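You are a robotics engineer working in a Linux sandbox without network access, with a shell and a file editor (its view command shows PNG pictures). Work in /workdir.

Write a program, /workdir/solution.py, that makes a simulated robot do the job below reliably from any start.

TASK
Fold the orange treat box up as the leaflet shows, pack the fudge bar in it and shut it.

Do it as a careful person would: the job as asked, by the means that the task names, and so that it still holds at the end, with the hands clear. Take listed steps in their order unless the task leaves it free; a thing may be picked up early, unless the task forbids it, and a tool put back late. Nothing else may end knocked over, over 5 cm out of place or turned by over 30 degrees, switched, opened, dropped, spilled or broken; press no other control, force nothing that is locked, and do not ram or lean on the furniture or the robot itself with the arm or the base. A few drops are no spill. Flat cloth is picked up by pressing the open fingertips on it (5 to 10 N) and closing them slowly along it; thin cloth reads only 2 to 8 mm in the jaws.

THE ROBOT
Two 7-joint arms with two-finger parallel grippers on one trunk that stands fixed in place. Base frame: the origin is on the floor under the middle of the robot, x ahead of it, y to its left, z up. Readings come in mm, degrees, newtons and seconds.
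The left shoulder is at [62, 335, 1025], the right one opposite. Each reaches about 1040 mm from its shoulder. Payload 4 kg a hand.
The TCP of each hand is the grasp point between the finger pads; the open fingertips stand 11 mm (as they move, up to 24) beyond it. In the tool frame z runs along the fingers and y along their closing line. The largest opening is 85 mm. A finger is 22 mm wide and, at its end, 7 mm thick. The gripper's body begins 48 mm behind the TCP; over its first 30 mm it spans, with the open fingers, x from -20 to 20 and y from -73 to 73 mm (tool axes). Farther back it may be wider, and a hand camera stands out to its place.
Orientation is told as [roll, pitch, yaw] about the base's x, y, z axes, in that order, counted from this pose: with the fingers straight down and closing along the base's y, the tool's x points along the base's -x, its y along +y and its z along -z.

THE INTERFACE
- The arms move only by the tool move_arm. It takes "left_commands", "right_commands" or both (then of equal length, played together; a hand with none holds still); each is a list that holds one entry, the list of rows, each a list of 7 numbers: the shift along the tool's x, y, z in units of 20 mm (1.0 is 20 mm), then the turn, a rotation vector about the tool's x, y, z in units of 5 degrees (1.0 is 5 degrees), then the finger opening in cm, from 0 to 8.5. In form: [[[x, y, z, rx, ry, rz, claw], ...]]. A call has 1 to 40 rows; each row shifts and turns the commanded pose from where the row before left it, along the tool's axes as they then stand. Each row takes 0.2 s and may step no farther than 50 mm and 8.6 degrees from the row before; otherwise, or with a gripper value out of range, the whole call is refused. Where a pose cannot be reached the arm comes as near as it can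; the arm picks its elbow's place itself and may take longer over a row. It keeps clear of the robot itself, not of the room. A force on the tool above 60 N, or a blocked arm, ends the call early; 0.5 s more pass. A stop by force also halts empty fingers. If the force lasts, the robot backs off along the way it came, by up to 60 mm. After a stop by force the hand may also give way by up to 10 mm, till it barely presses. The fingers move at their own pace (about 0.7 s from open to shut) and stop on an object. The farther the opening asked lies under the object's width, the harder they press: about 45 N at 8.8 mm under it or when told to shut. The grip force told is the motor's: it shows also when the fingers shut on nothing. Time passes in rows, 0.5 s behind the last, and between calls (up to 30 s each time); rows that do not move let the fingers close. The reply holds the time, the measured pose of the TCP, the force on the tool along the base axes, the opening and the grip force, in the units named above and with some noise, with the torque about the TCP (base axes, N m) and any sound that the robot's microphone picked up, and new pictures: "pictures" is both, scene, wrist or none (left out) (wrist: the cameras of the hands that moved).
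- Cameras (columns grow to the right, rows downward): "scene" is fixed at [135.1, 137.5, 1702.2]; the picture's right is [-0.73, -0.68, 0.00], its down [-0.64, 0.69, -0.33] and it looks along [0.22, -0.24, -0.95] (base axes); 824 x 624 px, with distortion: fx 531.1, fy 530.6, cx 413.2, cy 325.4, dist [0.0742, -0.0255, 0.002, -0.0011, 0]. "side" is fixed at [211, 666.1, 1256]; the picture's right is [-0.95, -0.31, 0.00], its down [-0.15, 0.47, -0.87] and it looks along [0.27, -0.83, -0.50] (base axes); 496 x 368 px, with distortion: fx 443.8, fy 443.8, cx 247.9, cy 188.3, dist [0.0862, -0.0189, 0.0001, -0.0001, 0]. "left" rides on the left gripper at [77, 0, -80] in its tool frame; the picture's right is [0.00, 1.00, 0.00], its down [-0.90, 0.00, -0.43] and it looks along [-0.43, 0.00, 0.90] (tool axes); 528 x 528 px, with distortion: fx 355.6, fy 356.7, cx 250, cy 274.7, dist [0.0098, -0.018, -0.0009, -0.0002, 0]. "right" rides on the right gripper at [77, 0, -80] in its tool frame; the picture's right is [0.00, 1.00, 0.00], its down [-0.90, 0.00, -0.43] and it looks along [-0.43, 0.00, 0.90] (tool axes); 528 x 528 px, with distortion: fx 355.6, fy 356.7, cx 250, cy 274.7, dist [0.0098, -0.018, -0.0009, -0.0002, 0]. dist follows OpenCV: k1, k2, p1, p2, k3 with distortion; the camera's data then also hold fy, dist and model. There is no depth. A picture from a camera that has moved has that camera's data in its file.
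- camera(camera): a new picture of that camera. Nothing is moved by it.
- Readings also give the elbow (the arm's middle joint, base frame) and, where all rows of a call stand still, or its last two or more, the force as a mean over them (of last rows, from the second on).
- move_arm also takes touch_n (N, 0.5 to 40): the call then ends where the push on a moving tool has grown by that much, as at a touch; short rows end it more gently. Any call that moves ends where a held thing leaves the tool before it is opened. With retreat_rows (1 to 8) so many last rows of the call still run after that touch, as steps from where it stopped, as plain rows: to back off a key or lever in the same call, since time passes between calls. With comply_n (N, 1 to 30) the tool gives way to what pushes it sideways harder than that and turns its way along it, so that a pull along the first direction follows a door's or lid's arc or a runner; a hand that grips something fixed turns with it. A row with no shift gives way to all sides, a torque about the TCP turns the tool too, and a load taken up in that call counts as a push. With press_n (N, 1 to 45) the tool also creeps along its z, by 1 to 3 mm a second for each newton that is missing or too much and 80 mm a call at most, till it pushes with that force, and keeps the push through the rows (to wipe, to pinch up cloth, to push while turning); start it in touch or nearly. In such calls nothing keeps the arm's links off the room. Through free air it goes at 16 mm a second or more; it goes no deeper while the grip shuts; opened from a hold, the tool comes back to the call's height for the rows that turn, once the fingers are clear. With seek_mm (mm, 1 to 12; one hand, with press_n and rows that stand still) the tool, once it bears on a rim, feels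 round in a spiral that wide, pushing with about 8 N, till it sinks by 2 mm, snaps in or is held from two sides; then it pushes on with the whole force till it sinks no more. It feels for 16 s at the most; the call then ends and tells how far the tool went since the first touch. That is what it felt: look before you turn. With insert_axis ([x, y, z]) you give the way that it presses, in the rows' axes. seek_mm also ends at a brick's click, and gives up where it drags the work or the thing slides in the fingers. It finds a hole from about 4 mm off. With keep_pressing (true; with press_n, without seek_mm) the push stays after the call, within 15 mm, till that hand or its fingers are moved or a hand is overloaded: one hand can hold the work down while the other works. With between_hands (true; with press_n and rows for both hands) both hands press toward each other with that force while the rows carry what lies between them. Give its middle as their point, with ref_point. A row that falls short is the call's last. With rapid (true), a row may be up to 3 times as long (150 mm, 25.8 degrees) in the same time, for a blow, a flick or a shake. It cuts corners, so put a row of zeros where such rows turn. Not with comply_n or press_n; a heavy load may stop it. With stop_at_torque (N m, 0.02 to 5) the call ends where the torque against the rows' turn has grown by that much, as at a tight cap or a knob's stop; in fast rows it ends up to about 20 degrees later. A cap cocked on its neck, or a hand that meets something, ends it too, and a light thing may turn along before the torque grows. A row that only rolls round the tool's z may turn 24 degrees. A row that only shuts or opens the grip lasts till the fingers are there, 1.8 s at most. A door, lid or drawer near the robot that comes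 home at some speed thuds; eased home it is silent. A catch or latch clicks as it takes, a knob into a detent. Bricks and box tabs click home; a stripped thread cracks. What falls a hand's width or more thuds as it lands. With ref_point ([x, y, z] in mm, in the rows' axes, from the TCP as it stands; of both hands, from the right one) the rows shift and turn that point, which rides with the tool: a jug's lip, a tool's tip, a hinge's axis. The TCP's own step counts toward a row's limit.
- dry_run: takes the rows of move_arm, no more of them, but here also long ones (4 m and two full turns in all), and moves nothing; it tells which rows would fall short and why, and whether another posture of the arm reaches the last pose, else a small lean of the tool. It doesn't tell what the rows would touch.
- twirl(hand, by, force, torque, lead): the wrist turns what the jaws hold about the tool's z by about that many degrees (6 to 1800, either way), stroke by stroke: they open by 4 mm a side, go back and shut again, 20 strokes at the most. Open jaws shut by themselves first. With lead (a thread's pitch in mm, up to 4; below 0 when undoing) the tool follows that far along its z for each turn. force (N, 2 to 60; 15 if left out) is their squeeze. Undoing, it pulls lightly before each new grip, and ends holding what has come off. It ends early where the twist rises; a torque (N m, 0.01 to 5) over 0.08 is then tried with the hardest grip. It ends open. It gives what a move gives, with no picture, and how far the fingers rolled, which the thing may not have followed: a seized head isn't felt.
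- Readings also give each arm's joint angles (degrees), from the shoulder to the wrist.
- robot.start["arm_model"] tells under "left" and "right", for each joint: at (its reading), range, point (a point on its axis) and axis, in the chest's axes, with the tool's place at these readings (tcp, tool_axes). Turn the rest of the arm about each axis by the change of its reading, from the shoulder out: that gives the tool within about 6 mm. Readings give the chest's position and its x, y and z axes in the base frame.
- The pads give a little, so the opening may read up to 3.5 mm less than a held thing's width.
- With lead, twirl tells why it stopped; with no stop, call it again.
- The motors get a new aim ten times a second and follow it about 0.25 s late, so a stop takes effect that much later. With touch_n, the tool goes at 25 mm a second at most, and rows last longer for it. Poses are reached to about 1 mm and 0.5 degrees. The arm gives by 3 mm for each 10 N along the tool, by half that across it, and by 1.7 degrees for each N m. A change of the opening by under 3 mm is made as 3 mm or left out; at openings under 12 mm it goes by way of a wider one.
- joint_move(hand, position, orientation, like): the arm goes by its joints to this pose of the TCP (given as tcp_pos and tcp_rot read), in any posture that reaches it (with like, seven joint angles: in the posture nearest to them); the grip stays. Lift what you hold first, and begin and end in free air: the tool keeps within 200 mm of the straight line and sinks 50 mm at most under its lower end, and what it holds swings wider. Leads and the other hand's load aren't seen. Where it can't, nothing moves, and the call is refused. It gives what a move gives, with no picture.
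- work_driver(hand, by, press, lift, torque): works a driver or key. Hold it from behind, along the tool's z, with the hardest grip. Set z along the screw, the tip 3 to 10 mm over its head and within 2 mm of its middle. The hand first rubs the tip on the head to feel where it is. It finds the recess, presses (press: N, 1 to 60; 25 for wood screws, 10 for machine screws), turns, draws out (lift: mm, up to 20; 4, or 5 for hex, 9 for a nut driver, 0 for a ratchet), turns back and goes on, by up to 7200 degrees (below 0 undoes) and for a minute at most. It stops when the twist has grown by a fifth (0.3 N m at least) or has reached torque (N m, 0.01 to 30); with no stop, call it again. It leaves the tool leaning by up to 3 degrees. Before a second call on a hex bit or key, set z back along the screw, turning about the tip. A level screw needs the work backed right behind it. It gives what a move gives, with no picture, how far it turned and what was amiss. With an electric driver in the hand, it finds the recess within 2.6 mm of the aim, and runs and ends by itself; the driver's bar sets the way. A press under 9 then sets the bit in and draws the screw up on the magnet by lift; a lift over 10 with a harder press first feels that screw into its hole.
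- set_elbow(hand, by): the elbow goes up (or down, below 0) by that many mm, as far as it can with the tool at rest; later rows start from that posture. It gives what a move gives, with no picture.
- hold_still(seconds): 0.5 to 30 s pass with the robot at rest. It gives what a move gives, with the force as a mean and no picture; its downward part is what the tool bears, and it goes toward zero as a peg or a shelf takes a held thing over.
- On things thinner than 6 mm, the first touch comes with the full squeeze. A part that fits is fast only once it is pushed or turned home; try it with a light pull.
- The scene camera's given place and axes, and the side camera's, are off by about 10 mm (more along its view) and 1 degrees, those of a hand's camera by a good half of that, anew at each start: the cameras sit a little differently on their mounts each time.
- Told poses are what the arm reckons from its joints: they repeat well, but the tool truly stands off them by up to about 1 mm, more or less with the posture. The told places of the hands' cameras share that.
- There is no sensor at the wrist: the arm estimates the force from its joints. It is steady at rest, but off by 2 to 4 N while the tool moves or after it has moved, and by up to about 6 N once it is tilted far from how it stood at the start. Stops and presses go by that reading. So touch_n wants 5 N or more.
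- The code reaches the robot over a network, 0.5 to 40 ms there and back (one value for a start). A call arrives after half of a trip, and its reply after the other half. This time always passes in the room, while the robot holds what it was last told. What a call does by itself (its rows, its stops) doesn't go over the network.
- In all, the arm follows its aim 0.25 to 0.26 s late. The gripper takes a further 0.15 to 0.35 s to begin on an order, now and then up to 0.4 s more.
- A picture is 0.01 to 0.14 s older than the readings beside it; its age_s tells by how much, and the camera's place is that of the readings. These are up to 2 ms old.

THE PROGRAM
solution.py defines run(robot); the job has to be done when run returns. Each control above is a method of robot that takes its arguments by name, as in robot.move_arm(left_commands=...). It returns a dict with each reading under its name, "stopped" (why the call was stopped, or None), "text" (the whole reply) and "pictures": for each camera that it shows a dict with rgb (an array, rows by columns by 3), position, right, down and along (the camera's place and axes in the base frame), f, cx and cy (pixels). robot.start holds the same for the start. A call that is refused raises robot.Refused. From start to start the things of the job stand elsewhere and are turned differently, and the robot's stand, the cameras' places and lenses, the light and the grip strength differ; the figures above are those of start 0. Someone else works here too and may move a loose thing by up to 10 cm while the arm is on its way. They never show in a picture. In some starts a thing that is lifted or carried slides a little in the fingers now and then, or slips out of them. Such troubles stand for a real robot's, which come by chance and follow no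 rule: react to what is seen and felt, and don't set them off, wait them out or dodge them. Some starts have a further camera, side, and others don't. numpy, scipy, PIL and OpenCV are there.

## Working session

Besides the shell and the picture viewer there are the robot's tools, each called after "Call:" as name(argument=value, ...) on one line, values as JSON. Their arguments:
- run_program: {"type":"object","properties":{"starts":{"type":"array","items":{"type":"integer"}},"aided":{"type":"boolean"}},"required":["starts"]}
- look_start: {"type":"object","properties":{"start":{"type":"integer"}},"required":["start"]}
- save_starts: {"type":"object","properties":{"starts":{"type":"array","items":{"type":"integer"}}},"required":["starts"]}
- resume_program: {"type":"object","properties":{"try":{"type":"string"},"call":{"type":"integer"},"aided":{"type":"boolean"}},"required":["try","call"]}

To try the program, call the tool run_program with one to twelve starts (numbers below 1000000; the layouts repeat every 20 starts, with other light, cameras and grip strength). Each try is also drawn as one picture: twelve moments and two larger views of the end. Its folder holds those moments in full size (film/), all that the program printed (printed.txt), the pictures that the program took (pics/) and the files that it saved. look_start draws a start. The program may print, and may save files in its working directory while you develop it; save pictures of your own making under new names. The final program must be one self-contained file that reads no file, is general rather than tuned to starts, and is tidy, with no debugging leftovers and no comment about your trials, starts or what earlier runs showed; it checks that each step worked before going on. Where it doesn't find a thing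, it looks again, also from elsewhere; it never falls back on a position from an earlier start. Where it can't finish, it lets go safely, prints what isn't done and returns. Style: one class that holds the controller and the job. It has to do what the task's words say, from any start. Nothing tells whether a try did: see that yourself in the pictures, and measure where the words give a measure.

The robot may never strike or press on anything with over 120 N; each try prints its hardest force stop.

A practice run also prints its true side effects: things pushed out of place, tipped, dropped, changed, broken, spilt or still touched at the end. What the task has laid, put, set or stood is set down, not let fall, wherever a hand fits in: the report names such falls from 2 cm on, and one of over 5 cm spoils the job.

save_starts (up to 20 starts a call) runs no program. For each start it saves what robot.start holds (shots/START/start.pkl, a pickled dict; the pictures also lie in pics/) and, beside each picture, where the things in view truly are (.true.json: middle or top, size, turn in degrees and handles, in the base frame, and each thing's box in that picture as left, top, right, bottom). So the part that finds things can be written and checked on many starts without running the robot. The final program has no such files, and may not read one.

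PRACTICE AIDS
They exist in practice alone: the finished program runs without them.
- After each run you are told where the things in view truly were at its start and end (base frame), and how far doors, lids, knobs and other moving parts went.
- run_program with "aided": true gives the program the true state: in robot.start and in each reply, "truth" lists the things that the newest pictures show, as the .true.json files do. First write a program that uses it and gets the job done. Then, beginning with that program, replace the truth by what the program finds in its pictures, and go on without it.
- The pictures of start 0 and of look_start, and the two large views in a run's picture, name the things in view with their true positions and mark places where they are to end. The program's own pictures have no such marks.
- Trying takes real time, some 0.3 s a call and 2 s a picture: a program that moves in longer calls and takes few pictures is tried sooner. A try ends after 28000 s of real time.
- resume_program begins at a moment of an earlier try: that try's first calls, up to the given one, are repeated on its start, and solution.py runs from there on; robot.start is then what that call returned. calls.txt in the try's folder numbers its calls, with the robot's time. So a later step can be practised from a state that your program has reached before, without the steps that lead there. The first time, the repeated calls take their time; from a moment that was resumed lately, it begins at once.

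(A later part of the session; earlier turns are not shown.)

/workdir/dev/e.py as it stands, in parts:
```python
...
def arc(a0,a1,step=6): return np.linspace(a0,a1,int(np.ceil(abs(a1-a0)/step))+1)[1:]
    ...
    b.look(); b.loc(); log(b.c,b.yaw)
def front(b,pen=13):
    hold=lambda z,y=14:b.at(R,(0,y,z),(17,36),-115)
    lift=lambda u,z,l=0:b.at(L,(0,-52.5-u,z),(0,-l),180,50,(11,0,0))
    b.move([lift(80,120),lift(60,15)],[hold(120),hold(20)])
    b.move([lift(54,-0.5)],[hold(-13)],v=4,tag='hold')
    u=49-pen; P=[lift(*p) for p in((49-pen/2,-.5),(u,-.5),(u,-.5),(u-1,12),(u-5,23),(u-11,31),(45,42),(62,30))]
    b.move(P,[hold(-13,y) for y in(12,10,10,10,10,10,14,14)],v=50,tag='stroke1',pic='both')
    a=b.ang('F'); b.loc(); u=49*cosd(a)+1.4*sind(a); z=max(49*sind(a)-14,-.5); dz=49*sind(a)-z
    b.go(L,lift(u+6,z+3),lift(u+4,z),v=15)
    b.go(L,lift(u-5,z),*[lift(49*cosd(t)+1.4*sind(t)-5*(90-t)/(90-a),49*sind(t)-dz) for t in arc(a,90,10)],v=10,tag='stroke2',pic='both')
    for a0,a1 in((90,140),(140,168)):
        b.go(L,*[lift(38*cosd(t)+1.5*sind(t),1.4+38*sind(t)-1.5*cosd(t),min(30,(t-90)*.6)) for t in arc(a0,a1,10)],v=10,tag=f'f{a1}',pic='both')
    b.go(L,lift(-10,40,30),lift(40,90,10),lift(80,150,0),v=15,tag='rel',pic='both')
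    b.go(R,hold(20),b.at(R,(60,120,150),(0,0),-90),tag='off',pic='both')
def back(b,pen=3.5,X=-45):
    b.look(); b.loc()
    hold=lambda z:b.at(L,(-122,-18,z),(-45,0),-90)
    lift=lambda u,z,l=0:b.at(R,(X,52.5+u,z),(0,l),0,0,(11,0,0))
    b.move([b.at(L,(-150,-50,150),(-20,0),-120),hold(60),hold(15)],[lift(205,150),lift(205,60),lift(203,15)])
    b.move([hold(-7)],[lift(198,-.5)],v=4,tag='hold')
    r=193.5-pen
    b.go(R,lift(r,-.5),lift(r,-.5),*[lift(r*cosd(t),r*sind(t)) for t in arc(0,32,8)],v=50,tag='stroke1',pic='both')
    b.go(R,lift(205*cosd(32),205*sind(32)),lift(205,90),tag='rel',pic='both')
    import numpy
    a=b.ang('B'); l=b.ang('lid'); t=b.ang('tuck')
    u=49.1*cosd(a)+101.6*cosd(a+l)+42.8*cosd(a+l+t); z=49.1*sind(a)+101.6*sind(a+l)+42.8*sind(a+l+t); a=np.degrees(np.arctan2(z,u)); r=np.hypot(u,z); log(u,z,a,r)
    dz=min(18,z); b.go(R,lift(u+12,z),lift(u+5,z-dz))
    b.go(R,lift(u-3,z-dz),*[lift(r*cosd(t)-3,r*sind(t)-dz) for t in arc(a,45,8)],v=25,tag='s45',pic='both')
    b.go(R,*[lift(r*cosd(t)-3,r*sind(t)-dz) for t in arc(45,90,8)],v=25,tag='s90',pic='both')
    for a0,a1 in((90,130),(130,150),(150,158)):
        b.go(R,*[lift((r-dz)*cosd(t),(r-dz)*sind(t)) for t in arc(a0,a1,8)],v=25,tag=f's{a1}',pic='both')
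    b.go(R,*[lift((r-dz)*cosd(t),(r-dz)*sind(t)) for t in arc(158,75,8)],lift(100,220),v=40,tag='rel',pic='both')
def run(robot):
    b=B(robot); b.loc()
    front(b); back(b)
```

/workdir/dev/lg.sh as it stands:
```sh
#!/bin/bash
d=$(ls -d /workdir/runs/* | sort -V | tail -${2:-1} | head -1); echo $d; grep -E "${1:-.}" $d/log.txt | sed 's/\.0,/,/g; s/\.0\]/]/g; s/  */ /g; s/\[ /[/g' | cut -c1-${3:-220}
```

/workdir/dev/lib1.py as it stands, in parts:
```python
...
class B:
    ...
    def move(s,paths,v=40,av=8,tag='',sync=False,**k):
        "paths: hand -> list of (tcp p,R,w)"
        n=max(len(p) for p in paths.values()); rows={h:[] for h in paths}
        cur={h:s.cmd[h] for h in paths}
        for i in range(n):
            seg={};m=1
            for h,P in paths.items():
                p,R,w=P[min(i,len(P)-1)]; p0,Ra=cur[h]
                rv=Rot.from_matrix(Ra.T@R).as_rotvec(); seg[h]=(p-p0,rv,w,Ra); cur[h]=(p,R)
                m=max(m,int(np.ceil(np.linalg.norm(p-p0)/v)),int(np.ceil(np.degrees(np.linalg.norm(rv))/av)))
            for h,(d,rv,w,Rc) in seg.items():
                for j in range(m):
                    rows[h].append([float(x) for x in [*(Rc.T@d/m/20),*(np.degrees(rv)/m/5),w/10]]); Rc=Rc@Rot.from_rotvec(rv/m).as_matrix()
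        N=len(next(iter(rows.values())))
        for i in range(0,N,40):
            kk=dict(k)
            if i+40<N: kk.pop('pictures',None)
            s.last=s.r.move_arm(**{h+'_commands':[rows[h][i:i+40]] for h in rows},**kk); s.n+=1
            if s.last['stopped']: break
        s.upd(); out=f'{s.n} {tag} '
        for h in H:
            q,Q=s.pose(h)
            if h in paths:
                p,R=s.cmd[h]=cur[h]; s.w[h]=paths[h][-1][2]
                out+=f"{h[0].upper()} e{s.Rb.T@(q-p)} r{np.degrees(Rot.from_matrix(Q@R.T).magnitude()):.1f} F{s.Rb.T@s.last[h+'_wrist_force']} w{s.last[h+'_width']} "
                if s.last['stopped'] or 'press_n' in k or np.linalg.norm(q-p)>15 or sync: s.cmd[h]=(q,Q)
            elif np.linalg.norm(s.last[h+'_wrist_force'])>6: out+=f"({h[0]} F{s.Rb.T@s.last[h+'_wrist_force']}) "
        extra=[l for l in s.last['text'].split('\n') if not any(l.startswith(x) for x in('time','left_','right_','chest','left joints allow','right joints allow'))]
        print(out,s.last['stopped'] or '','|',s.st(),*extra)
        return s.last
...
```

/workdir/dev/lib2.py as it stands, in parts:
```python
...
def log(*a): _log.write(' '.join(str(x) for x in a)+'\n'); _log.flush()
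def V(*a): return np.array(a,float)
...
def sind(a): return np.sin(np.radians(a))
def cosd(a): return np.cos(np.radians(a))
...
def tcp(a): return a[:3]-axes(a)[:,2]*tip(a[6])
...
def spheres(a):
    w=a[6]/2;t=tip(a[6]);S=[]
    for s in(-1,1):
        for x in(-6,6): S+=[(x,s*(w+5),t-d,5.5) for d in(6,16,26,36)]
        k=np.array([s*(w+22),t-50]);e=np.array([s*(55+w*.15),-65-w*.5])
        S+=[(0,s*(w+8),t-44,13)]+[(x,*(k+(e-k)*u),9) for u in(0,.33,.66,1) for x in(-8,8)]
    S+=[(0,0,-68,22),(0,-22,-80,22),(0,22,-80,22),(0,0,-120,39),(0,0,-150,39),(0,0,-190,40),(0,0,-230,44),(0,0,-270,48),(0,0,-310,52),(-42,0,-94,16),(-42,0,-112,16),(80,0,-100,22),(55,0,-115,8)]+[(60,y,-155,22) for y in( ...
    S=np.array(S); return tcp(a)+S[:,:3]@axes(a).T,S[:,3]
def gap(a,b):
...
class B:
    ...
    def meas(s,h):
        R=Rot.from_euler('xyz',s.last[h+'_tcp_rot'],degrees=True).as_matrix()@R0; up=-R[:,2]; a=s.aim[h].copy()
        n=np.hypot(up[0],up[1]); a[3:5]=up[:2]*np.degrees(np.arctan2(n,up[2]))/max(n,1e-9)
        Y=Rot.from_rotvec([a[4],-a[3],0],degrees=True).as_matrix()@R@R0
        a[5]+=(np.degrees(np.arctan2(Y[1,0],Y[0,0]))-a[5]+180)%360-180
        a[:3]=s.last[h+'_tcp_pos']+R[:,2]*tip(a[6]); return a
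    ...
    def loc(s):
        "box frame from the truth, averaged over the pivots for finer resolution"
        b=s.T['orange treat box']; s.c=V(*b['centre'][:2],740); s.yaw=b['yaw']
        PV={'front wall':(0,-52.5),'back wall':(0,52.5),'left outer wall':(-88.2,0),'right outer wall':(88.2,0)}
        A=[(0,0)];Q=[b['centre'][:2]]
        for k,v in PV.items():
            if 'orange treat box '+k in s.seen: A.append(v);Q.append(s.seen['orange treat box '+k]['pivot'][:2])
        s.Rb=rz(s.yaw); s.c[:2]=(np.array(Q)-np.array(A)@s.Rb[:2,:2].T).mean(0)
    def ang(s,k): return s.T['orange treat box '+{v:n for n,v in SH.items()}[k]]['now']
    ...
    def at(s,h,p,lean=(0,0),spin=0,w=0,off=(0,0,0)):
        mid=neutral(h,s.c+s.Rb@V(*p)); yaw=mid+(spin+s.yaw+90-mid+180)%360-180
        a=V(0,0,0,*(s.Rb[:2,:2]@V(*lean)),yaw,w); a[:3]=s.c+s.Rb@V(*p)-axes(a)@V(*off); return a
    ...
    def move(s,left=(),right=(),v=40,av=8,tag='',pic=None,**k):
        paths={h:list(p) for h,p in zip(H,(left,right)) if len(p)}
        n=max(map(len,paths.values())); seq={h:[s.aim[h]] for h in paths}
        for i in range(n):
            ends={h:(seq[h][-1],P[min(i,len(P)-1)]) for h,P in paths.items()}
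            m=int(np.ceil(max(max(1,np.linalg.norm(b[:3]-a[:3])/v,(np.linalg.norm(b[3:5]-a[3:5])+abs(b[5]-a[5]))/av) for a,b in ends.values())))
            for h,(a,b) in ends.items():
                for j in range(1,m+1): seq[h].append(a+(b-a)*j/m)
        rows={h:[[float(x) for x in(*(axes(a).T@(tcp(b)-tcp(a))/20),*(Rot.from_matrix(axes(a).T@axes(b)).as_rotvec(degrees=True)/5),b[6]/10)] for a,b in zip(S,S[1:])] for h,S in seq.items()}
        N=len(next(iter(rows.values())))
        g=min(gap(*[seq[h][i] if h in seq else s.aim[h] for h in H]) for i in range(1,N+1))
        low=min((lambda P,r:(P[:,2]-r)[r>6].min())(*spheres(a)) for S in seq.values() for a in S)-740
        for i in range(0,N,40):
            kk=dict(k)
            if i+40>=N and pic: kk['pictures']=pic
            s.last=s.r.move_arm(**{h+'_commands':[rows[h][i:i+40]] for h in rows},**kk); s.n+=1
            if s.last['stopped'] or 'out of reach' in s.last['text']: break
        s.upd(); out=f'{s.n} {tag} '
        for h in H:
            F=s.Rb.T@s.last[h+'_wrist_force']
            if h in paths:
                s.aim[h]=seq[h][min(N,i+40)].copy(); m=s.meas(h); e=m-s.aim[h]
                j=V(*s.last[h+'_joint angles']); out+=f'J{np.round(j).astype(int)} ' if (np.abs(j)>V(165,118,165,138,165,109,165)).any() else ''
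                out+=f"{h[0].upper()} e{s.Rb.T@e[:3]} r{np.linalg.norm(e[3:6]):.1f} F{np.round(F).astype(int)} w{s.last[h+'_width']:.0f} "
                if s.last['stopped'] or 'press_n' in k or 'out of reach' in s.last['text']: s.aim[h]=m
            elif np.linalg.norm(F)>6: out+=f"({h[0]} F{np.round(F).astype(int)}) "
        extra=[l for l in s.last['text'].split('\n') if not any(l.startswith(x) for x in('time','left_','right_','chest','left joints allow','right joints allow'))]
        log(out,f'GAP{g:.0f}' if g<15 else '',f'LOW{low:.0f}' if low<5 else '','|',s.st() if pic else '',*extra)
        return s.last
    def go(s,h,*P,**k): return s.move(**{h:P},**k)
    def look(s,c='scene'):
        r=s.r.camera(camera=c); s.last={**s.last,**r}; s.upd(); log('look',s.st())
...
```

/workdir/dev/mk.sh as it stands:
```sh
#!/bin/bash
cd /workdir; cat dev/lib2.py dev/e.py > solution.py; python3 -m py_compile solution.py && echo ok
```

View /workdir/dev/m.png

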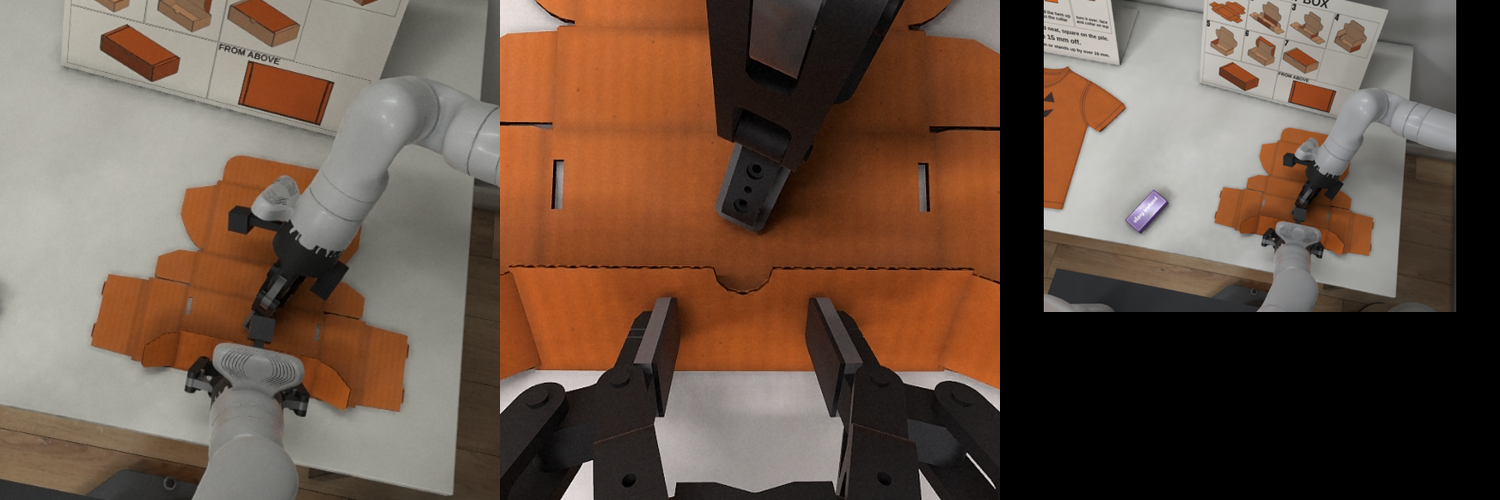

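```bash
cd /workdir && python3 - <<'E'
s=open('dev/lib2.py').read()
s=s.replace("""                if s.last['stopped'] or 'press_n' in k or 'out of reach' in s.last['text']: s.aim[h]=m
""","""                if 'press_n' in k or 'out of reach' in s.last['text']: s.aim[h]=m
""")
s=s.replace("""        extra=[l""","""        if s.last['stopped']:
            for h in H: s.aim[h]=s.meas(h)
        extra=[l""")
s=s.replace("    S=np.array(S); return tcp(a)+","    S=np.array(S); return tcp(a)+V(0,0,max(0,742-a[2]))+")
open('dev/lib2.py','w').write(s)
s=open('dev/e.py').read()
a=s.index('def front'); b=s.index('def back')
s=s[:a]+'''def front(b,pen=13,X=-24,top=138):
    hold=lambda z,y=22:b.at(R,(X,y,z),(17,36),-115)
    lift=lambda u,z,l=0:b.at(L,(X,-52.5-u,z),(0,-l),0,0,(-11,0,0))
    b.move([lift(80,120),lift(60,15)],[hold(120),hold(20)])
    b.move([lift(54,-0.5)],[hold(-13)],v=4,tag='hold')
    u=49-pen; P=[lift(*p) for p in((49-pen/2,-.5),(u,-.5),(u,-.5),(u-1,12),(u-5,23),(u-11,31),(45,42),(62,30))]
    b.move(P,[hold(-13,y) for y in(20,18,18,18,18,18,22,22)],v=50,tag='stroke1',pic='both')
    a=b.ang('F'); b.loc(); u=49*cosd(a)+1.4*sind(a); z=max(49*sind(a)-14,-.5); dz=49*sind(a)-z
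    b.go(L,lift(u+6,z+3),lift(u+4,z),v=15)
    b.go(L,lift(u-5,z),*[lift(49*cosd(t)+1.4*sind(t)-5*(90-t)/(90-a),49*sind(t)-dz) for t in arc(a,90,10)],v=10,tag='stroke2',pic='both')
    P=lambda t:lift(36*cosd(t)+1.5*sind(t),1.4+36*sind(t)-1.5*cosd(t),np.clip((t-90)*.6,0,22))
    b.go(L,*map(P,arc(90,top+3,10)),v=10,tag='over',pic='both')
    b.go(L,*map(P,arc(top,60,15)),lift(60,60),lift(80,150,0),v=25,tag='rel',pic='both')
    b.go(R,hold(20),b.at(R,(60,120,150),(0,0),-90),tag='off',pic='both')
'''+s[b:]
s=s.replace('hold(-7)','hold(-2)').replace("((90,130),(130,150),(150,158))","((90,125),(125,143))").replace("arc(158,75,8)","arc(143,60,8)").replace("lift(100,220)","lift(130,200)")
open('dev/e.py','w').write(s)
E
dev/mk.sh
```

```text
ok
```

Call:
resume_program(try="015_start1", call=8, aided=true)

```text
start 1: the program ran to its end; ended at 78 s after 20 calls; force stops 0; side effects: treat box left side is still touched; picture: runs/017_start1/film.png
truly, at the start (base frame, mm): orange treat box middle [427.0, -17.0, 741.0], turned -173.0 degrees; fudge bar middle [330.0, 290.0, 751.0], turned 151.0 degrees; orange treat box inside top [427.0, -21.0, 743.0], turned -173.0 degrees; orange treat box back wall middle [436.0, -94.0, 741.0], turned to -0.0 degrees (shut 90.0, open 0.0); orange treat box lid middle [446.0, -168.0, 741.0], turned to -0.0 degrees (shut 90.0, open 0.0); orange treat box left back ear middle [543.0, -79.0, 741.0], turned to 0.0 degrees (shut 90.0, open 0.0); orange treat box left lid wing middle [540.0, -158.0, 741.0], turned to 0.0 degrees (shut 90.0, open 0.0); orange treat box right back ear middle [330.0, -106.0, 741.0], turned to 0.0 degrees (shut 90.0, open 0.0); orange treat box right lid wing middle [352.0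, -181.0, 741.0], turned to 0.0 degrees (shut 90.0, open 0.0); orange treat box tuck flap middle [454.0, -240.0, 741.0], turned to -0.0 degrees (shut 90.0, open 0.0); orange treat box left outer wall middle [539.0, -3.0, 741.0], turned to -0.0 degrees (shut 90.0, open 0.0); orange treat box left front ear middle [524.0, 71.0, 741.0], turned to -0.0 degrees (shut 90.0, open 0.0); orange treat box right outer wall middle [315.0, -31.0, 741.0], turned to -0.0 degrees (shut 90.0, open 0.0); orange treat box front wall middle [417.0, 59.0, 741.0], turned to 0.0 degrees (shut 90.0, open 0.0); orange treat box left wall top middle [567.0, 0.0, 741.0], turned to 0.0 degrees (shut 90.0, open 0.0); orange treat box right wall top middle [287.0, -35.0, 741.0], turned to -0.0 degrees (shut 90.0, open 0.0)
truly, at the end (base frame, mm): orange treat box middle [375.0, -71.0, 742.0], turned -92.0 degrees; fudge bar middle [330.0, 290.0, 751.0], turned 151.0 degrees; orange treat box inside top [379.0, -71.0, 743.0], turned -92.0 degrees; orange treat box left wall top middle [379.0, 70.0, 741.0], turned to 0.7 degrees (shut 90.0, open 0.0); orange treat box left outer wall middle [378.0, 42.0, 741.0], turned to -0.1 degrees (shut 90.0, open 0.0); orange treat box left inner wall middle [380.0, 97.0, 742.0], turned to 0.0 degrees (shut 90.0, open 0.0); orange treat box left front ear middle [303.0, 39.0, 742.0], turned to 0.5 degrees (shut 90.0, open 0.0); orange treat box left back ear middle [442.0, 34.0, 762.0], turned to 0.0 degrees (shut 90.0, open 0.0); orange treat box tuck flap middle [492.0, -75.0, 900.0], turned to 1.5 degrees (shut 90.0, open 0.0); orange treat box left lid wing middle [471.0, 20.0, 834.0], turned to 0.0 degrees (shut 90.0, open 0.0); orange treat box front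 wall middle [298.0, -69.0, 742.0], turned to 0.4 degrees (shut 90.0, open 0.0); orange treat box back wall middle [439.0, -73.0, 763.0], turned to 61.6 degrees (shut 90.0, open 0.0); orange treat box lid middle [468.0, -74.0, 833.0], turned to 8.4 degrees (shut 90.0, open 0.0); orange treat box right lid wing middle [465.0, -169.0, 834.0], turned to -0.0 degrees (shut 90.0, open 0.0); orange treat box right outer wall middle [371.0, -184.0, 742.0], turned to 0.1 degrees (shut 90.0, open 0.0); orange treat box right front ear middle [296.0, -176.0, 742.0], turned to 0.0 degrees (shut 90.0, open 0.0)
truly, parts that move: orange treat box back wall turns from 90 (shut) to 0 (open) degrees: -0 at the start, -0 to 129.4 on the way, 61.6 at the end; orange treat box lid turns from 90 (shut) to 0 (open) degrees: -0 at the start, -0 to 21.3 on the way, 8.4 at the end; orange treat box left back ear turns from 90 (shut) to 0 (open) degrees: 0 at the start, 0 to 0 on the way, 0 at the end; orange treat box left lid wing turns from 90 (shut) to 0 (open) degrees: 0 at the start, 0 to 0 on the way, 0 at the end; orange treat box right back ear turns from 90 (shut) to 0 (open) degrees: 0 at the start, 0 to 0.1 on the way, 0.1 at the end; orange treat box right lid wing turns from 90 (shut) to 0 (open) degrees: 0 at the start, 0 to 0 on the way, -0 at the end; orange treat box tuck flap turns from 90 (shut) to 0 (open) degrees: -0 at the start, -0 to 4.3 on the way, 1.5 at the end; orange treat box left outer wall turns from 90 (shut) to 0 (open) degrees: -0 at the start, -0.1 to 0.2 on the way, -0.1 at the end
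```

```bash
cd /workdir && dev/lg.sh
```

```text
/workdir/runs/017_start1
left [306.5 74.3 860.5 -0.3 0.1 179.9 0. ] [41.8 19.3 -5.3 117.3 2.7 43.2 -48.6]
right [444.2 -215.2 860.3 -0.1 0.2 -180. 0. ] [-16. 32.6 -47.4 107.9 30.1 52.8 -45.8]
1 L e[-1.1 -0.4 -0.6] r0.2 F[1 0 0] w0 R e[-0. -0.9 -0.4] r0.3 F[-2 -1 0] w0 | 
2 hold L e[-0.6 -0.5 0.7] r0.1 F[-1 0 -1] w0 R e[-0.4 -0.4 18. ] r0.8 F[5 -5 39] w0 | 
3 stroke1 L e[-0.6 -1. -0.2] r0.2 F[1 1 -1] w0 R e[-0.8 1.1 17.9] r0.6 F[4 -2 37] w0 | box[-0 1 1] 0 t0 
4 L e[-0.4 -0.8 0.6] r0.1 F[1 0 2] w0 (r F[4 -2 37]) | 
5 stroke2 L e[-0.1 -0.4 0. ] r0.2 F[-1 0 0] w0 (r F[4 -2 37]) | box[0 -0 1] 0 t0 
6 over L e[-0.3 -0.1 0.2] r0.2 F[1 0 -1] w0 (r F[4 -2 37]) | box[0 -0 1] 0 t0 
7 rel L e[0.1 0.7 -0.9] r0.2 F[1 0 0] w0 (r F[4 -2 37]) | box[0 -0 1] 0 t0 
8 off R e[-0.6 -0.6 0.4] r0.1 F[1 -1 0] w0 | box[0 -0 2] 0 t0 
look box[0 -0 2] 0 t0 
10 L e[-0.4 -0.8 0.5] r0.4 F[1 0 0] w0 R e[-0.5 -1. -0.7] r0.2 F[0 0 1] w0 | 
11 hold L e[-0.4 -0.1 12. ] r0.7 F[-6 0 31] w0 R e[-0.9 -1.1 0.3] r0.2 F[0 0 1] w0 | 
12 stroke1 (l F[-5 0 31]) R e[-0.7 -0.7 -1.1] r0.2 F[-2 0 1] w0 | box[1 -1 2] 0 t0 
13 rel (l F[-5 0 30]) R e[-0.4 0.3 -0.2] r0.2 F[0 -1 -1] w0 | box[1 -1 2] 0 t0 
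193.4540072156112 3.7869384873054237 1.121444251065289 193.49106907266903
14 (l F[-5 0 30]) R e[-1. -0.1 -0.3] r0.2 F[1 1 2] w0 | 
15 s45 (l F[-4 0 31]) R e[-1. -0.8 -0.8] r0.1 F[1 2 1] w0 | box[1 -2 2] -1 t0 B=28 lid=21 tuck=4
16 s90 (l F[-4 0 31]) R e[-1.1 0.4 -0.4] r0.1 F[-2 2 -1] w0 | box[1 -2 2] -1 t0 B=75 lid=20 tuck=4
17 s125 (l F[-4 0 31]) R e[-0.5 -0.3 -0.5] r0.2 F[0 0 1] w0 | box[1 -2 2] -1 t0 B=111 lid=19 tuck=4
18 s143 (l F[-4 0 31]) R e[-0.4 -0.7 -0.7] r0.1 F[0 0 1] w0 | box[1 -2 2] -1 t0 B=129 lid=18 tuck=4
19 rel (l F[-4 0 31]) R e[-0.5 0.4 -0.3] r0.2 F[0 -1 -1] w0 | box[1 -2 2] -1 t0 B=62 lid=8
```

```bash
cd /workdir && cp dev/e.py dev/e_walls.py && python3 - <<'E'
s=open('dev/e.py').read()
s=s[:s.index('def run')]+'''def run(robot):
    global log
    b=B(robot); b.loc(); X=0; real=log; log=lambda *a:None
    hold=lambda z,y=22:b.at(R,(X,y,z),(17,36),-115)
    b.go(R,hold(120),hold(20)); b.go(R,hold(-15),v=4)
    cfg={'closed':lambda u,z:b.at(L,(-24,-52.5-u,z),(0,0),0,0,(-11,0,0)),
         'w50':lambda u,z:b.at(L,(0,-52.5-u,z),(0,0),0,50,(-11,0,0)),
         'w50 in3':lambda u,z:b.at(L,(0,-52.5-u,z),(0,3),0,50,(-11,0,0)),
         'w50 out4':lambda u,z:b.at(L,(0,-52.5-u,z),(0,-4),0,50,(-11,0,0)),
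         'pad':lambda u,z:b.at(L,(-24,-52.5-u,z),(0,-12),90,40,(0,-20,0))}
    for name,lift in cfg.items():
        b.go(L,lift(70,60))
        for pen in(6,10,15):
            b.loc(); b.go(L,lift(58,10),lift(54,-1.5),v=8); b.go(R,hold(-15,22-pen*.3))
            b.go(L,lift(49-pen,-1.5),v=5,pic='wrist'); o=f'{name} {pen}:'
            def rd():
                p=b.meas(L); q=lift(49,0); e=b.Rb.T@(p[:3]-q[:3]); a=b.ang('F'); F=b.Rb.T@b.last['left_wrist_force']
                return f" | y{e[1]:.1f} z{e[2]:.1f} a{a:.1f} slip{e[2]-49*sind(a):.1f} F{F[1]:.0f},{F[2]:.0f}"
            o+=rd(); b.go(L,lift(49-pen,7.5),v=5,pic='wrist'); o+=rd()
            b.go(L,*[lift(49-pen,7.5)]*5,pic='wrist'); o+=rd(); real(o)
            b.go(L,lift(58,10),v=10); b.go(R,hold(-15,22),pic='wrist')
        b.go(L,lift(70,60))
    b.go(R,hold(60))
'''
open('dev/e.py','w').write(s)
E
dev/mk.sh
```

```text
ok
```

Call:
resume_program(try="015_start1", call=8, aided=true)

```text
start 1: the program ran to its end; ended at 169 s after 118 calls; force stops 0; side effects: none; picture: runs/018_start1/film.png
truly, at the start (base frame, mm): orange treat box middle [427.0, -17.0, 741.0], turned -173.0 degrees; fudge bar middle [330.0, 290.0, 751.0], turned 151.0 degrees; orange treat box inside top [427.0, -21.0, 743.0], turned -173.0 degrees; orange treat box back wall middle [436.0, -94.0, 741.0], turned to -0.0 degrees (shut 90.0, open 0.0); orange treat box lid middle [446.0, -168.0, 741.0], turned to -0.0 degrees (shut 90.0, open 0.0); orange treat box left back ear middle [543.0, -79.0, 741.0], turned to 0.0 degrees (shut 90.0, open 0.0); orange treat box left lid wing middle [540.0, -158.0, 741.0], turned to 0.0 degrees (shut 90.0, open 0.0); orange treat box right back ear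 middle [330.0, -106.0, 741.0], turned to 0.0 degrees (shut 90.0, open 0.0); orange treat box right lid wing middle [352.0, -181.0, 741.0], turned to 0.0 degrees (shut 90.0, open 0.0); orange treat box tuck flap middle [454.0, -240.0, 741.0], turned to -0.0 degrees (shut 90.0, open 0.0); orange treat box left outer wall middle [539.0, -3.0, 741.0], turned to -0.0 degrees (shut 90.0, open 0.0); orange treat box left front ear middle [524.0, 71.0, 741.0], turned to -0.0 degrees (shut 90.0, open 0.0); orange treat box right outer wall middle [315.0, -31.0, 741.0], turned to -0.0 degrees (shut 90.0, open 0.0); orange treat box front wall middle [417.0, 59.0, 741.0], turned to 0.0 degrees (shut 90.0, open 0.0); orange treat box left wall top middle [567.0, 0.0, 741.0], turned to 0.0 degrees (shut 90.0, open 0.0); orange treat box right wall top middle [287.0, -35.0, 741.0], turned to -0.0 degrees (shut 90.0, open 0.0)
truly, at the end (base frame, mm): orange treat box middle [390.0, -66.0, 742.0], turned -92.0 degrees; fudge bar middle [330.0, 290.0, 751.0], turned 151.0 degrees; orange treat box inside top [394.0, -66.0, 743.0], turned -92.0 degrees; orange treat box back wall middle [467.0, -69.0, 742.0], turned to 0.0 degrees (shut 90.0, open 0.0); orange treat box front wall middle [314.0, -63.0, 742.0], turned to 0.0 degrees (shut 90.0, open 0.0); orange treat box left front ear middle [319.0, 44.0, 742.0], turned to 0.9 degrees (shut 90.0, open 0.0); orange treat box right back ear middle [461.0, -177.0, 742.0], turned to 0.2 degrees (shut 90.0, open 0.0); orange treat box right outer wall middle [386.0, -179.0, 742.0], turned to 0.3 degrees (shut 90.0, open 0.0); orange treat box lid middle [543.0, -72.0, 742.0], turned to -0.0 degrees (shut 90.0, open 0.0); orange treat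 box left back ear middle [470.0, 38.0, 742.0], turned to 0.1 degrees (shut 90.0, open 0.0); orange treat box left outer wall middle [395.0, 47.0, 742.0], turned to 0.2 degrees (shut 90.0, open 0.0); orange treat box right wall top middle [385.0, -207.0, 742.0], turned to 0.0 degrees (shut 90.0, open 0.0); orange treat box right lid wing middle [540.0, -167.0, 742.0], turned to 0.0 degrees (shut 90.0, open 0.0); orange treat box right front ear middle [310.0, -171.0, 742.0], turned to 0.7 degrees (shut 90.0, open 0.0); orange treat box left wall top middle [396.0, 74.0, 742.0], turned to 0.0 degrees (shut 90.0, open 0.0); orange treat box left lid wing middle [547.0, 22.0, 742.0], turned to 0.0 degrees (shut 90.0, open 0.0)
truly, parts that move: orange treat box back wall turns from 90 (shut) to 0 (open) degrees: -0 at the start, -0 to 0.1 on the way, 0 at the end; orange treat box lid turns from 90 (shut) to 0 (open) degrees: -0 at the start, -0.1 to -0 on the way, -0 at the end; orange treat box left back ear turns from 90 (shut) to 0 (open) degrees: 0 at the start, 0 to 0.1 on the way, 0.1 at the end; orange treat box left lid wing turns from 90 (shut) to 0 (open) degrees: 0 at the start, 0 to 0 on the way, 0 at the end; orange treat box right back ear turns from 90 (shut) to 0 (open) degrees: 0 at the start, 0 to 0.2 on the way, 0.2 at the end; orange treat box right lid wing turns from 90 (shut) to 0 (open) degrees: 0 at the start, 0 to 0 on the way, 0 at the end; orange treat box tuck flap turns from 90 (shut) to 0 (open) degrees: -0 at the start, -0 to -0 on the way, -0 at the end; orange treat box left outer wall turns from 90 (shut) to 0 (open) degrees: -0 at the start, -0 to 0.2 on the way, 0.2 at the end
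```

```bash
cd /workdir && dev/lg.sh
```

```text
/workdir/runs/018_start1
left [306.5 74.3 860.5 -0.3 0.1 179.9 0. ] [41.8 19.3 -5.3 117.3 2.7 43.2 -48.6]
right [444.2 -215.2 860.3 -0.1 0.2 -180. 0. ] [-16. 32.6 -47.4 107.9 30.1 52.8 -45.8]
closed 6: | y-0.2 z-0.1 a-0.0 slip-0.1 F-8,4 | y0.2 z5.8 a5.4 slip1.2 F-7,-2 | y4.9 z8.1 a0.8 slip7.4 F1,-1
closed 10: | y-0.0 z0.2 a0.8 slip-0.5 F-14,8 | y1.0 z5.7 a7.2 slip-0.5 F-12,-1 | y1.1 z5.6 a7.2 slip-0.6 F-12,-1
closed 15: | y-0.1 z0.2 a0.2 slip0.0 F-20,8 | y3.2 z4.8 a5.4 slip0.2 F-15,-2 | y3.3 z5.3 a6.0 slip0.1 F-15,-2
w50 6: | y0.0 z0.1 a0.7 slip-0.5 F-9,3 | y0.1 z5.7 a6.8 slip-0.1 F-6,-3 | y0.3 z5.7 a6.8 slip-0.1 F-6,-3
w50 10: | y-0.3 z0.1 a0.9 slip-0.7 F-14,6 | y0.6 z5.3 a6.8 slip-0.5 F-12,-2 | y0.7 z5.3 a6.8 slip-0.5 F-12,-2
w50 15: | y0.3 z0.0 a0.8 slip-0.7 F-21,8 | y2.5 z4.4 a5.2 slip-0.0 F-16,-1 | y2.6 z4.4 a5.2 slip-0.0 F-16,-1
w50 in3 6: | y0.1 z0.3 a0.8 slip-0.4 F-8,5 | y0.4 z5.7 a7.0 slip-0.3 F-7,-2 | y0.3 z5.8 a7.1 slip-0.3 F-6,-2
w50 in3 10: | y-0.0 z0.3 a0.8 slip-0.4 F-13,6 | y0.8 z5.6 a7.0 slip-0.4 F-12,-2 | y0.9 z5.6 a7.0 slip-0.4 F-12,-2
w50 in3 15: | y0.1 z0.3 a0.8 slip-0.4 F-22,8 | y3.2 z5.3 a6.4 slip-0.2 F-14,-1 | y3.3 z5.3 a6.4 slip-0.2 F-14,-2
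w50 out4 6: | y0.2 z1.5 a0.5 slip1.1 F-9,8 | y0.5 z5.6 a5.4 slip1.0 F-6,-4 | y0.5 z5.6 a5.4 slip1.0 F-7,-4
w50 out4 10: | y0.4 z1.3 a0.5 slip0.9 F-14,9 | y1.9 z5.1 a4.5 slip1.3 F-11,-1 | y1.9 z5.2 a4.5 slip1.4 F-11,-1
w50 out4 15: | y0.3 z1.2 a-0.0 slip1.2 F-21,12 | y3.8 z5.1 a4.0 slip1.7 F-15,-0 | y3.8 z5.1 a4.0 slip1.7 F-15,-0
pad 6: | y-2.8 z-0.0 a-0.0 slip-0.0 F-15,6 | y-4.7 z1.9 a-0.0 slip1.9 F-14,-10 | y-4.5 z1.9 a-0.0 slip1.9 F-14,-10
pad 10: | y-5.2 z-0.7 a0.1 slip-0.8 F-26,8 | y-5.3 z3.1 a0.0 slip3.1 F-4,1 | y-3.8 z3.1 a0.0 slip3.1 F-23,-4
pad 15: | y-3.5 z-0.3 a-0.0 slip-0.3 F-31,11 | y-3.8 z-0.2 a-0.0 slip-0.2 F-32,-11 | y-3.7 z-0.2 a-0.0 slip-0.2 F-32,-11
```

```bash
cd /workdir
cat > dev/e.py <<'E'
L,R='left','right'
def arc(a0,a1,step=6): return np.linspace(a0,a1,int(np.ceil(abs(a1-a0)/step))+1)[1:]
def wrap(a): return (a+180)%360-180
def front(b,pen=14,top=140):
    hold=lambda z,y=24:b.at(R,(0,y,z),(17,36),-115)
    two=lambda u,z:b.at(L,(0,-52.5-u,z),(0,0),0,50,(-11,0,0))
    lift=lambda u,z,l=0:b.at(L,(-24,-52.5-u,z),(0,-l),0,0,(-11,0,0))
    b.move([two(80,120),two(60,15)],[hold(120),hold(20)])
    b.move([two(54,-1.5)],[hold(-17)],v=4,tag='hold')
    b.move([two(49-pen,-1.5)],[hold(-17,15)],v=5,tag='push',pic='wrist')
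    b.go(L,*[two(49*cosd(t)-pen*cosd(t),49*sind(t)-pen*sind(t)*.5) for t in arc(0,42,6)],v=8,tag='stroke1',pic='wrist')
    b.move([two(45,42),lift(62,30)],[hold(-10)],v=15,tag='rel',pic='both')
    a=b.ang('F'); b.loc(); u=49*cosd(a)+1.4*sind(a); z=max(49*sind(a)-14,-.5); dz=49*sind(a)-z
    b.go(L,lift(u+6,z+3),lift(u+4,z),v=15)
    b.go(L,lift(u-5,z),*[lift(49*cosd(t)+1.4*sind(t)-5*(90-t)/(90-a),49*sind(t)-dz) for t in arc(a,90,10)],v=10,tag='stroke2',pic='both')
    P=lambda t:lift(36*cosd(t)+1.5*sind(t),1.4+36*sind(t)-1.5*cosd(t),np.clip((t-90)*.6,0,22))
    b.go(L,*map(P,arc(90,top+3,10)),v=10,tag='over',pic='both')
    b.go(L,*map(P,arc(top,60,15)),lift(60,60),lift(80,150,0),v=25,tag='rel',pic='both')
    b.go(R,hold(20),b.at(R,(60,120,150),(0,0),-90),tag='off',pic='both')
def back(b,pen=6,X=-45):
    b.look(); b.loc()
    hold=lambda z:b.at(L,(-122,-18,z),(-45,0),-90)
    lift=lambda u,z,l=0:b.at(R,(X,52.5+u,z),(0,l),0,0,(11,0,0))
    b.move([b.at(L,(-150,-50,150),(-20,0),-120),hold(60),hold(15)],[lift(205,150),lift(205,60),lift(203,15)])
    b.move([hold(-3)],[lift(198,-1.5)],v=4,tag='hold')
    r=193.5-pen
    b.go(R,lift(r,-1.5),v=4,tag='push',pic='wrist')
    b.go(R,*[lift((r-t*.03)*cosd(t),r*sind(t)) for t in arc(0,32,4)],v=20,tag='stroke1',pic='both')
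    b.go(R,lift(205*cosd(32),205*sind(32)),lift(205,90),tag='rel',pic='both')
    a=b.ang('B'); l=b.ang('lid'); t=b.ang('tuck'); b.loc()
    u=49.1*cosd(a)+101.6*cosd(a+l)+42.8*cosd(a+l+t); z=49.1*sind(a)+101.6*sind(a+l)+42.8*sind(a+l+t); a=np.degrees(np.arctan2(z,u)); r=np.hypot(u,z); log(u,z,a,r)
    dz=min(18,z); b.go(R,lift(u+12,z),lift(u+5,z-dz))
    b.go(R,lift(u-3,z-dz),*[lift(r*cosd(t)-3,r*sind(t)-dz) for t in arc(a,45,8)],v=25,tag='s45',pic='both')
    b.go(R,*[lift(r*cosd(t)-3,r*sind(t)-dz) for t in arc(45,90,8)],v=25,tag='s90',pic='both')
    b.go(R,*[lift((r-dz)*cosd(t),(r-dz)*sind(t)) for t in arc(90,152,8)],v=25,tag=f'over',pic='both')
    b.go(R,*[lift((r-dz)*cosd(t),(r-dz)*sind(t)) for t in arc(152,60,8)],lift(130,200),v=40,tag='rel',pic='both')
    b.go(R,b.at(R,(200,150,230),(0,0),90),b.at(R,(200,80,150),(20,0),90),tag='off')
def ears(b,s,held=False):
    h,o=(R,L) if s>0 else (L,R); b.look(); b.loc()
    hold=lambda z:b.at(o,(-s*122,0,z),(-s*35,0),-s*90)
    if not held: b.go(o,hold(120),hold(15)); b.go(o,hold(-3),v=4,tag='hold')
    for e in(1,-1):
        P=lambda a,c,z,lx,ly:b.at(h,(s*(85+a),e*(52.5-c),z),(s*lx,-e*ly*(1 if e>0 else .3)),s*90)
        b.go(h,P(100,-35,90,35,0),P(40,-35,14,35,0))
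        b.go(h,P(38,0,12,35,0),P(34,18,14,30,5),v=10,tag='e45',pic='both')
        b.go(h,P(20,30,17,20,12),P(0,32,17,12,18),v=10,tag='e90',pic='both')
        b.go(h,P(-20,28,15,5,20),P(-32,15,13,0,20),P(-34,1,12,0,20),v=10,tag='e180',pic='both')
        b.go(h,P(-34,20,20,0,20),P(-30,40,75,0,20),P(-10,52,110,10,20),P(90,52,120,30,5),v=25,tag='out',pic='both')
    b.go(o,hold(20),hold(100),tag='off',pic='both')
def run(robot):
    b=B(robot); b.loc()
    front(b); back(b); ears(b,1,True); ears(b,-1)
E
dev/mk.sh
```

```text
ok
```

Call:
resume_program(try="015_start1", call=8, aided=true)

```text
start 1: the program ran to its end; ended at 133 s after 49 calls; force stops 1, the hardest at 60 N; side effects: none; picture: runs/019_start1/film.png
truly, at the start (base frame, mm): orange treat box middle [427.0, -17.0, 741.0], turned -173.0 degrees; fudge bar middle [330.0, 290.0, 751.0], turned 151.0 degrees; orange treat box inside top [427.0, -21.0, 743.0], turned -173.0 degrees; orange treat box back wall middle [436.0, -94.0, 741.0], turned to -0.0 degrees (shut 90.0, open 0.0); orange treat box lid middle [446.0, -168.0, 741.0], turned to -0.0 degrees (shut 90.0, open 0.0); orange treat box left back ear middle [543.0, -79.0, 741.0], turned to 0.0 degrees (shut 90.0, open 0.0); orange treat box left lid wing middle [540.0, -158.0, 741.0], turned to 0.0 degrees (shut 90.0, open 0.0); orange treat box right back ear middle [330.0, -106.0, 741.0], turned to 0.0 degrees (shut 90.0, open 0.0); orange treat box right lid wing middle [352.0, -181.0, 741.0], turned to 0.0 degrees (shut 90.0, open 0.0); orange treat box tuck flap middle [454.0, -240.0, 741.0], turned to -0.0 degrees (shut 90.0, open 0.0); orange treat box left outer wall middle [539.0, -3.0, 741.0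], turned to -0.0 degrees (shut 90.0, open 0.0); orange treat box left front ear middle [524.0, 71.0, 741.0], turned to -0.0 degrees (shut 90.0, open 0.0); orange treat box right outer wall middle [315.0, -31.0, 741.0], turned to -0.0 degrees (shut 90.0, open 0.0); orange treat box front wall middle [417.0, 59.0, 741.0], turned to 0.0 degrees (shut 90.0, open 0.0); orange treat box left wall top middle [567.0, 0.0, 741.0], turned to 0.0 degrees (shut 90.0, open 0.0); orange treat box right wall top middle [287.0, -35.0, 741.0], turned to -0.0 degrees (shut 90.0, open 0.0)
truly, at the end (base frame, mm): orange treat box middle [418.0, -99.0, 741.0], turned -100.0 degrees; fudge bar middle [330.0, 290.0, 751.0], turned 151.0 degrees; orange treat box inside top [422.0, -100.0, 743.0], turned -100.0 degrees; orange treat box left front ear middle [373.0, 18.0, 761.0], turned to 0.5 degrees (shut 90.0, open 0.0); orange treat box front wall middle [353.0, -87.0, 762.0], turned to 57.0 degrees (shut 90.0, open 0.0); orange treat box left outer wall middle [438.0, 12.0, 742.0], turned to 0.2 degrees (shut 90.0, open 0.0); orange treat box right back ear middle [452.0, -192.0, 774.0], turned to 87.9 degrees (shut 90.0, open 0.0); orange treat box right front ear middle [333.0, -193.0, 760.0], turned to -5.8 degrees (shut 90.0, open 0.0); orange treat box left wall top middle [443.0, 40.0, 742.0], turned to 0.6 degrees (shut 90.0, open 0.0); orange treat box right outer wall middle [398.0, -210.0, 742.0], turned to 0.0 degrees (shut 90.0, open 0.0); orange treat box left back ear middle [482.0, -23.0, 774.0], turned to 88.2 degrees (shut 90.0, open 0.0); orange treat box right wall top middle [393.0, -238.0, 742.0], turned to 1.2 degrees (shut 90.0, open 0.0); orange treat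 box right lid wing middle [509.0, -211.0, 825.0], turned to 0.0 degrees (shut 90.0, open 0.0); orange treat box right inner wall middle [388.0, -264.0, 742.0], turned to 0.0 degrees (shut 90.0, open 0.0); orange treat box left inner wall middle [448.0, 67.0, 742.0], turned to -0.2 degrees (shut 90.0, open 0.0); orange treat box back wall middle [485.0, -111.0, 760.0], turned to 49.8 degrees (shut 90.0, open 0.0)
truly, parts that move: orange treat box back wall turns from 90 (shut) to 0 (open) degrees: -0 at the start, -0 to 133.9 on the way, 49.8 at the end; orange treat box lid turns from 90 (shut) to 0 (open) degrees: -0 at the start, -0 to 28.5 on the way, 11.9 at the end; orange treat box left back ear turns from 90 (shut) to 0 (open) degrees: 0 at the start, 0 to 172 on the way, 88.2 at the end; orange treat box left lid wing turns from 90 (shut) to 0 (open) degrees: 0 at the start, 0 to 0 on the way, 0 at the end; orange treat box right back ear turns from 90 (shut) to 0 (open) degrees: 0 at the start, 0 to 172 on the way, 87.9 at the end; orange treat box right lid wing turns from 90 (shut) to 0 (open) degrees: 0 at the start, 0 to 0 on the way, 0 at the end; orange treat box tuck flap turns from 90 (shut) to 0 (open) degrees: -0 at the start, -0 to 5 on the way, 1.5 at the end; orange treat box left outer wall turns from 90 (shut) to 0 (open) degrees: -0 at the start, -0.1 to 0.6 on the way, 0.2 at the end
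```

```bash
cd /workdir && dev/lg.sh | sed -E 's/[LR] e\[[^]]*\] r0\.[0-9] //g; s/ w0//g'
```

```text
/workdir/runs/019_start1
left [306.5 74.3 860.5 -0.3 0.1 179.9 0. ] [41.8 19.3 -5.3 117.3 2.7 43.2 -48.6]
right [444.2 -215.2 860.3 -0.1 0.2 -180. 0. ] [-16. 32.6 -47.4 107.9 30.1 52.8 -45.8]
1 F[1 0 0] w50 F[-2 0 0] | 
2 hold F[0 -1 3] w50 F[7 -6 48] | 
3 push L e[0.9 -13.9 1.8] r1.1 F[-1 -19 7] w50 F[6 7 46] | box[-0 0 1] 0 t0 
4 stroke1 L e[0.2 -14.1 0.6] r1.4 F[-1 -20 7] w50 (r F[6 7 45]) | box[-0 0 1] 0 t0 F=35
5 rel F[1 0 0] F[5 -5 33] | box[-0 0 1] 0 t0 F=14
6 F[-1 -2 3] (r F[5 -5 33]) | 
7 stroke2 F[2 -3 0] (r F[5 -5 32]) | box[-0 0 1] 0 t0 F=86
8 over F[-1 -6 5] (r F[5 -4 32]) | box[-0 0 1] 0 t0 F=136 lfe=-3 rfe=-3
9 rel F[1 1 0] (r F[5 -4 32]) | box[-0 0 1] 0 t0 F=68
10 off F[1 -1 -2] | box[-0 0 2] 0 t0 F=68
look box[-0 0 2] 0 t0 F=68
12 F[0 0 0] F[1 1 1] | 
13 hold F[-7 0 33] F[-1 0 4] | 
14 push (l F[-6 -1 33]) F[-2 9 1] | box[1 -1 2] 0 t0 F=68
15 stroke1 (l F[-6 -1 33]) F[2 7 1] | box[1 -2 2] -1 t1 F=68 B=12 lid=25 tuck=5
16 rel (l F[-6 -1 33]) F[1 0 -1] | box[1 -2 2] -1 t0 F=68 lid=5
192.99658631191824 12.027285144277055 3.565983634867545 193.37098519683727
17 (l F[-6 -1 33]) F[-1 -1 2] | 
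18 s45 (l F[-6 -1 33]) F[1 2 0] | box[-0 -0 2] 0 t0 F=68 B=24 lid=27 tuck=4
19 s90 (l F[-6 -1 33]) F[0 1 0] | box[-0 -0 2] 0 t0 F=68 B=69 lid=28 tuck=4
20 over (l F[-5 -1 33]) F[0 0 2] | box[-0 -0 2] 0 t0 F=68 B=134 lid=25 tuck=4
21 rel (l F[-5 -1 32]) F[0 -1 -1] | box[1 -0 2] 0 t0 F=68 B=64 lid=13
22 off (l F[-5 -1 33]) F[1 -1 1] | 
look box[1 -0 2] 0 t0 F=68 B=64 lid=13
23 (l F[-4 -1 31]) F[1 -1 0] | 
24 e45 (l F[-5 -1 32]) F[-1 1 0] | box[0 0 2] 0 t0 B=68 rbe=51
25 e90 (l F[-5 -1 32]) J[8 35 -23 142 -31 -19 -85] F[1 2 1] | box[0 0 2] 0 t0 F=68 B=66 rbe=108
26 e180 (l F[-5 -1 32]) F[3 -3 1] | box[0 0 2] 0 t0 F=68 B=44 rbe=172 lid=12
27 out (l F[-5 0 33]) F[-1 2 0] | box[0 0 2] 0 t0 F=68 rbe=88
28 (l F[-5 -1 32]) J[-54 41 -44 145 -28 14 -48] F[0 -1 -2] | right hand out of reach, approached as far as the arm can: row 5 (row 5: joint 4 at its end (1 is at the shoulder); short by 20.0 mm 
29 e45 (l F[-12 -1 35]) F[0 -2 2] | box[-8 16 3] 7 t1 F=31 B=48 rfe=-7 rbe=88 LT=2
30 e90 (l F[-12 -1 35]) F[2 -1 0] | box[-8 16 2] 7 t0 F=47 B=48 rfe=-6 rbe=88 LT=2
31 e180 (l F[-9 1 34]) F[2 2 1] | box[-4 9 2] 4 t0 F=34 B=48 rfe=-3 rbe=88 LT=2
32 out (l F[-9 0 34]) F[-3 -1 0] | box[-4 9 2] 4 t0 F=46 B=48 rfe=-5 rbe=88 LT=2
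33 off F[1 0 -1] | box[-3 12 2] 3 t0 F=46 rfe=-5 rbe=88
look box[-3 12 2] 3 t0 F=46 rfe=-5 rbe=88
34 F[0 0 0] | 
35 hold F[4 -3 31] | 
36 F[0 0 -1] (r F[4 -3 30]) | 
37 e45 F[0 0 -1] (r F[4 -3 31]) | box[-0 -1 1] 0 t0 B=66 lbe=51 rfe=-5 rbe=88
38 e90 F[0 2 -1] (r F[4 -3 30]) | box[-0 0 1] 0 t0 B=64 lbe=110 rfe=-5 rbe=88
39 e180 F[-1 -2 0] (r F[4 -3 31]) | box[-0 0 1] 0 t0 F=46 B=42 lbe=172 rfe=-5 rbe=88 lid=12
40 out F[0 -1 0] (r F[5 -3 31]) | box[-0 0 1] 0 t0 F=46 B=47 lbe=88 rfe=-5 rbe=88
41 J[-5 48 -34 143 -152 19 44] F[-5 -4 2] (r F[4 -3 31]) | 
42 e45 L e[-10.4 -4.4 -0.9] r1.3 F[-19 -6 6] (r F[12 -1 32]) | box[10 29 1] -11 t0 F=39 B=47 lfe=-4 lbe=88 rfe=-4 rbe=88
43 e90 F[-4 0 2] (r F[12 1 31]) | box[18 43 2] -17 t0 F=61 B=48 lbe=88 rfe=-5 rbe=88
44 e180 L e[-24.1 -1.3 0.8] r2.4 F[-30 -3 13] (r F[15 1 30]) | box[31 30 1] -10 t0 F=52 B=49 lbe=88 rfe=-5 rbe=88
45 out L e[119.7 -18.5 -70.1] r30.4 F[1 1 2] | box[31 32 1] -11 t0 F=57 B=50 lbe=88 rfe=-6 rbe=88 stops so far: 1, the hardest at 60 N stopped in row 5 (right hand): the force on the tool passed its limit at 60 N (the
46 off F[0 1 0] | box[31 32 1] -11 t0 F=57 B=50 lbe=88 rfe=-6 rbe=88 stops so far: 1, the hardest at 60 N
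```

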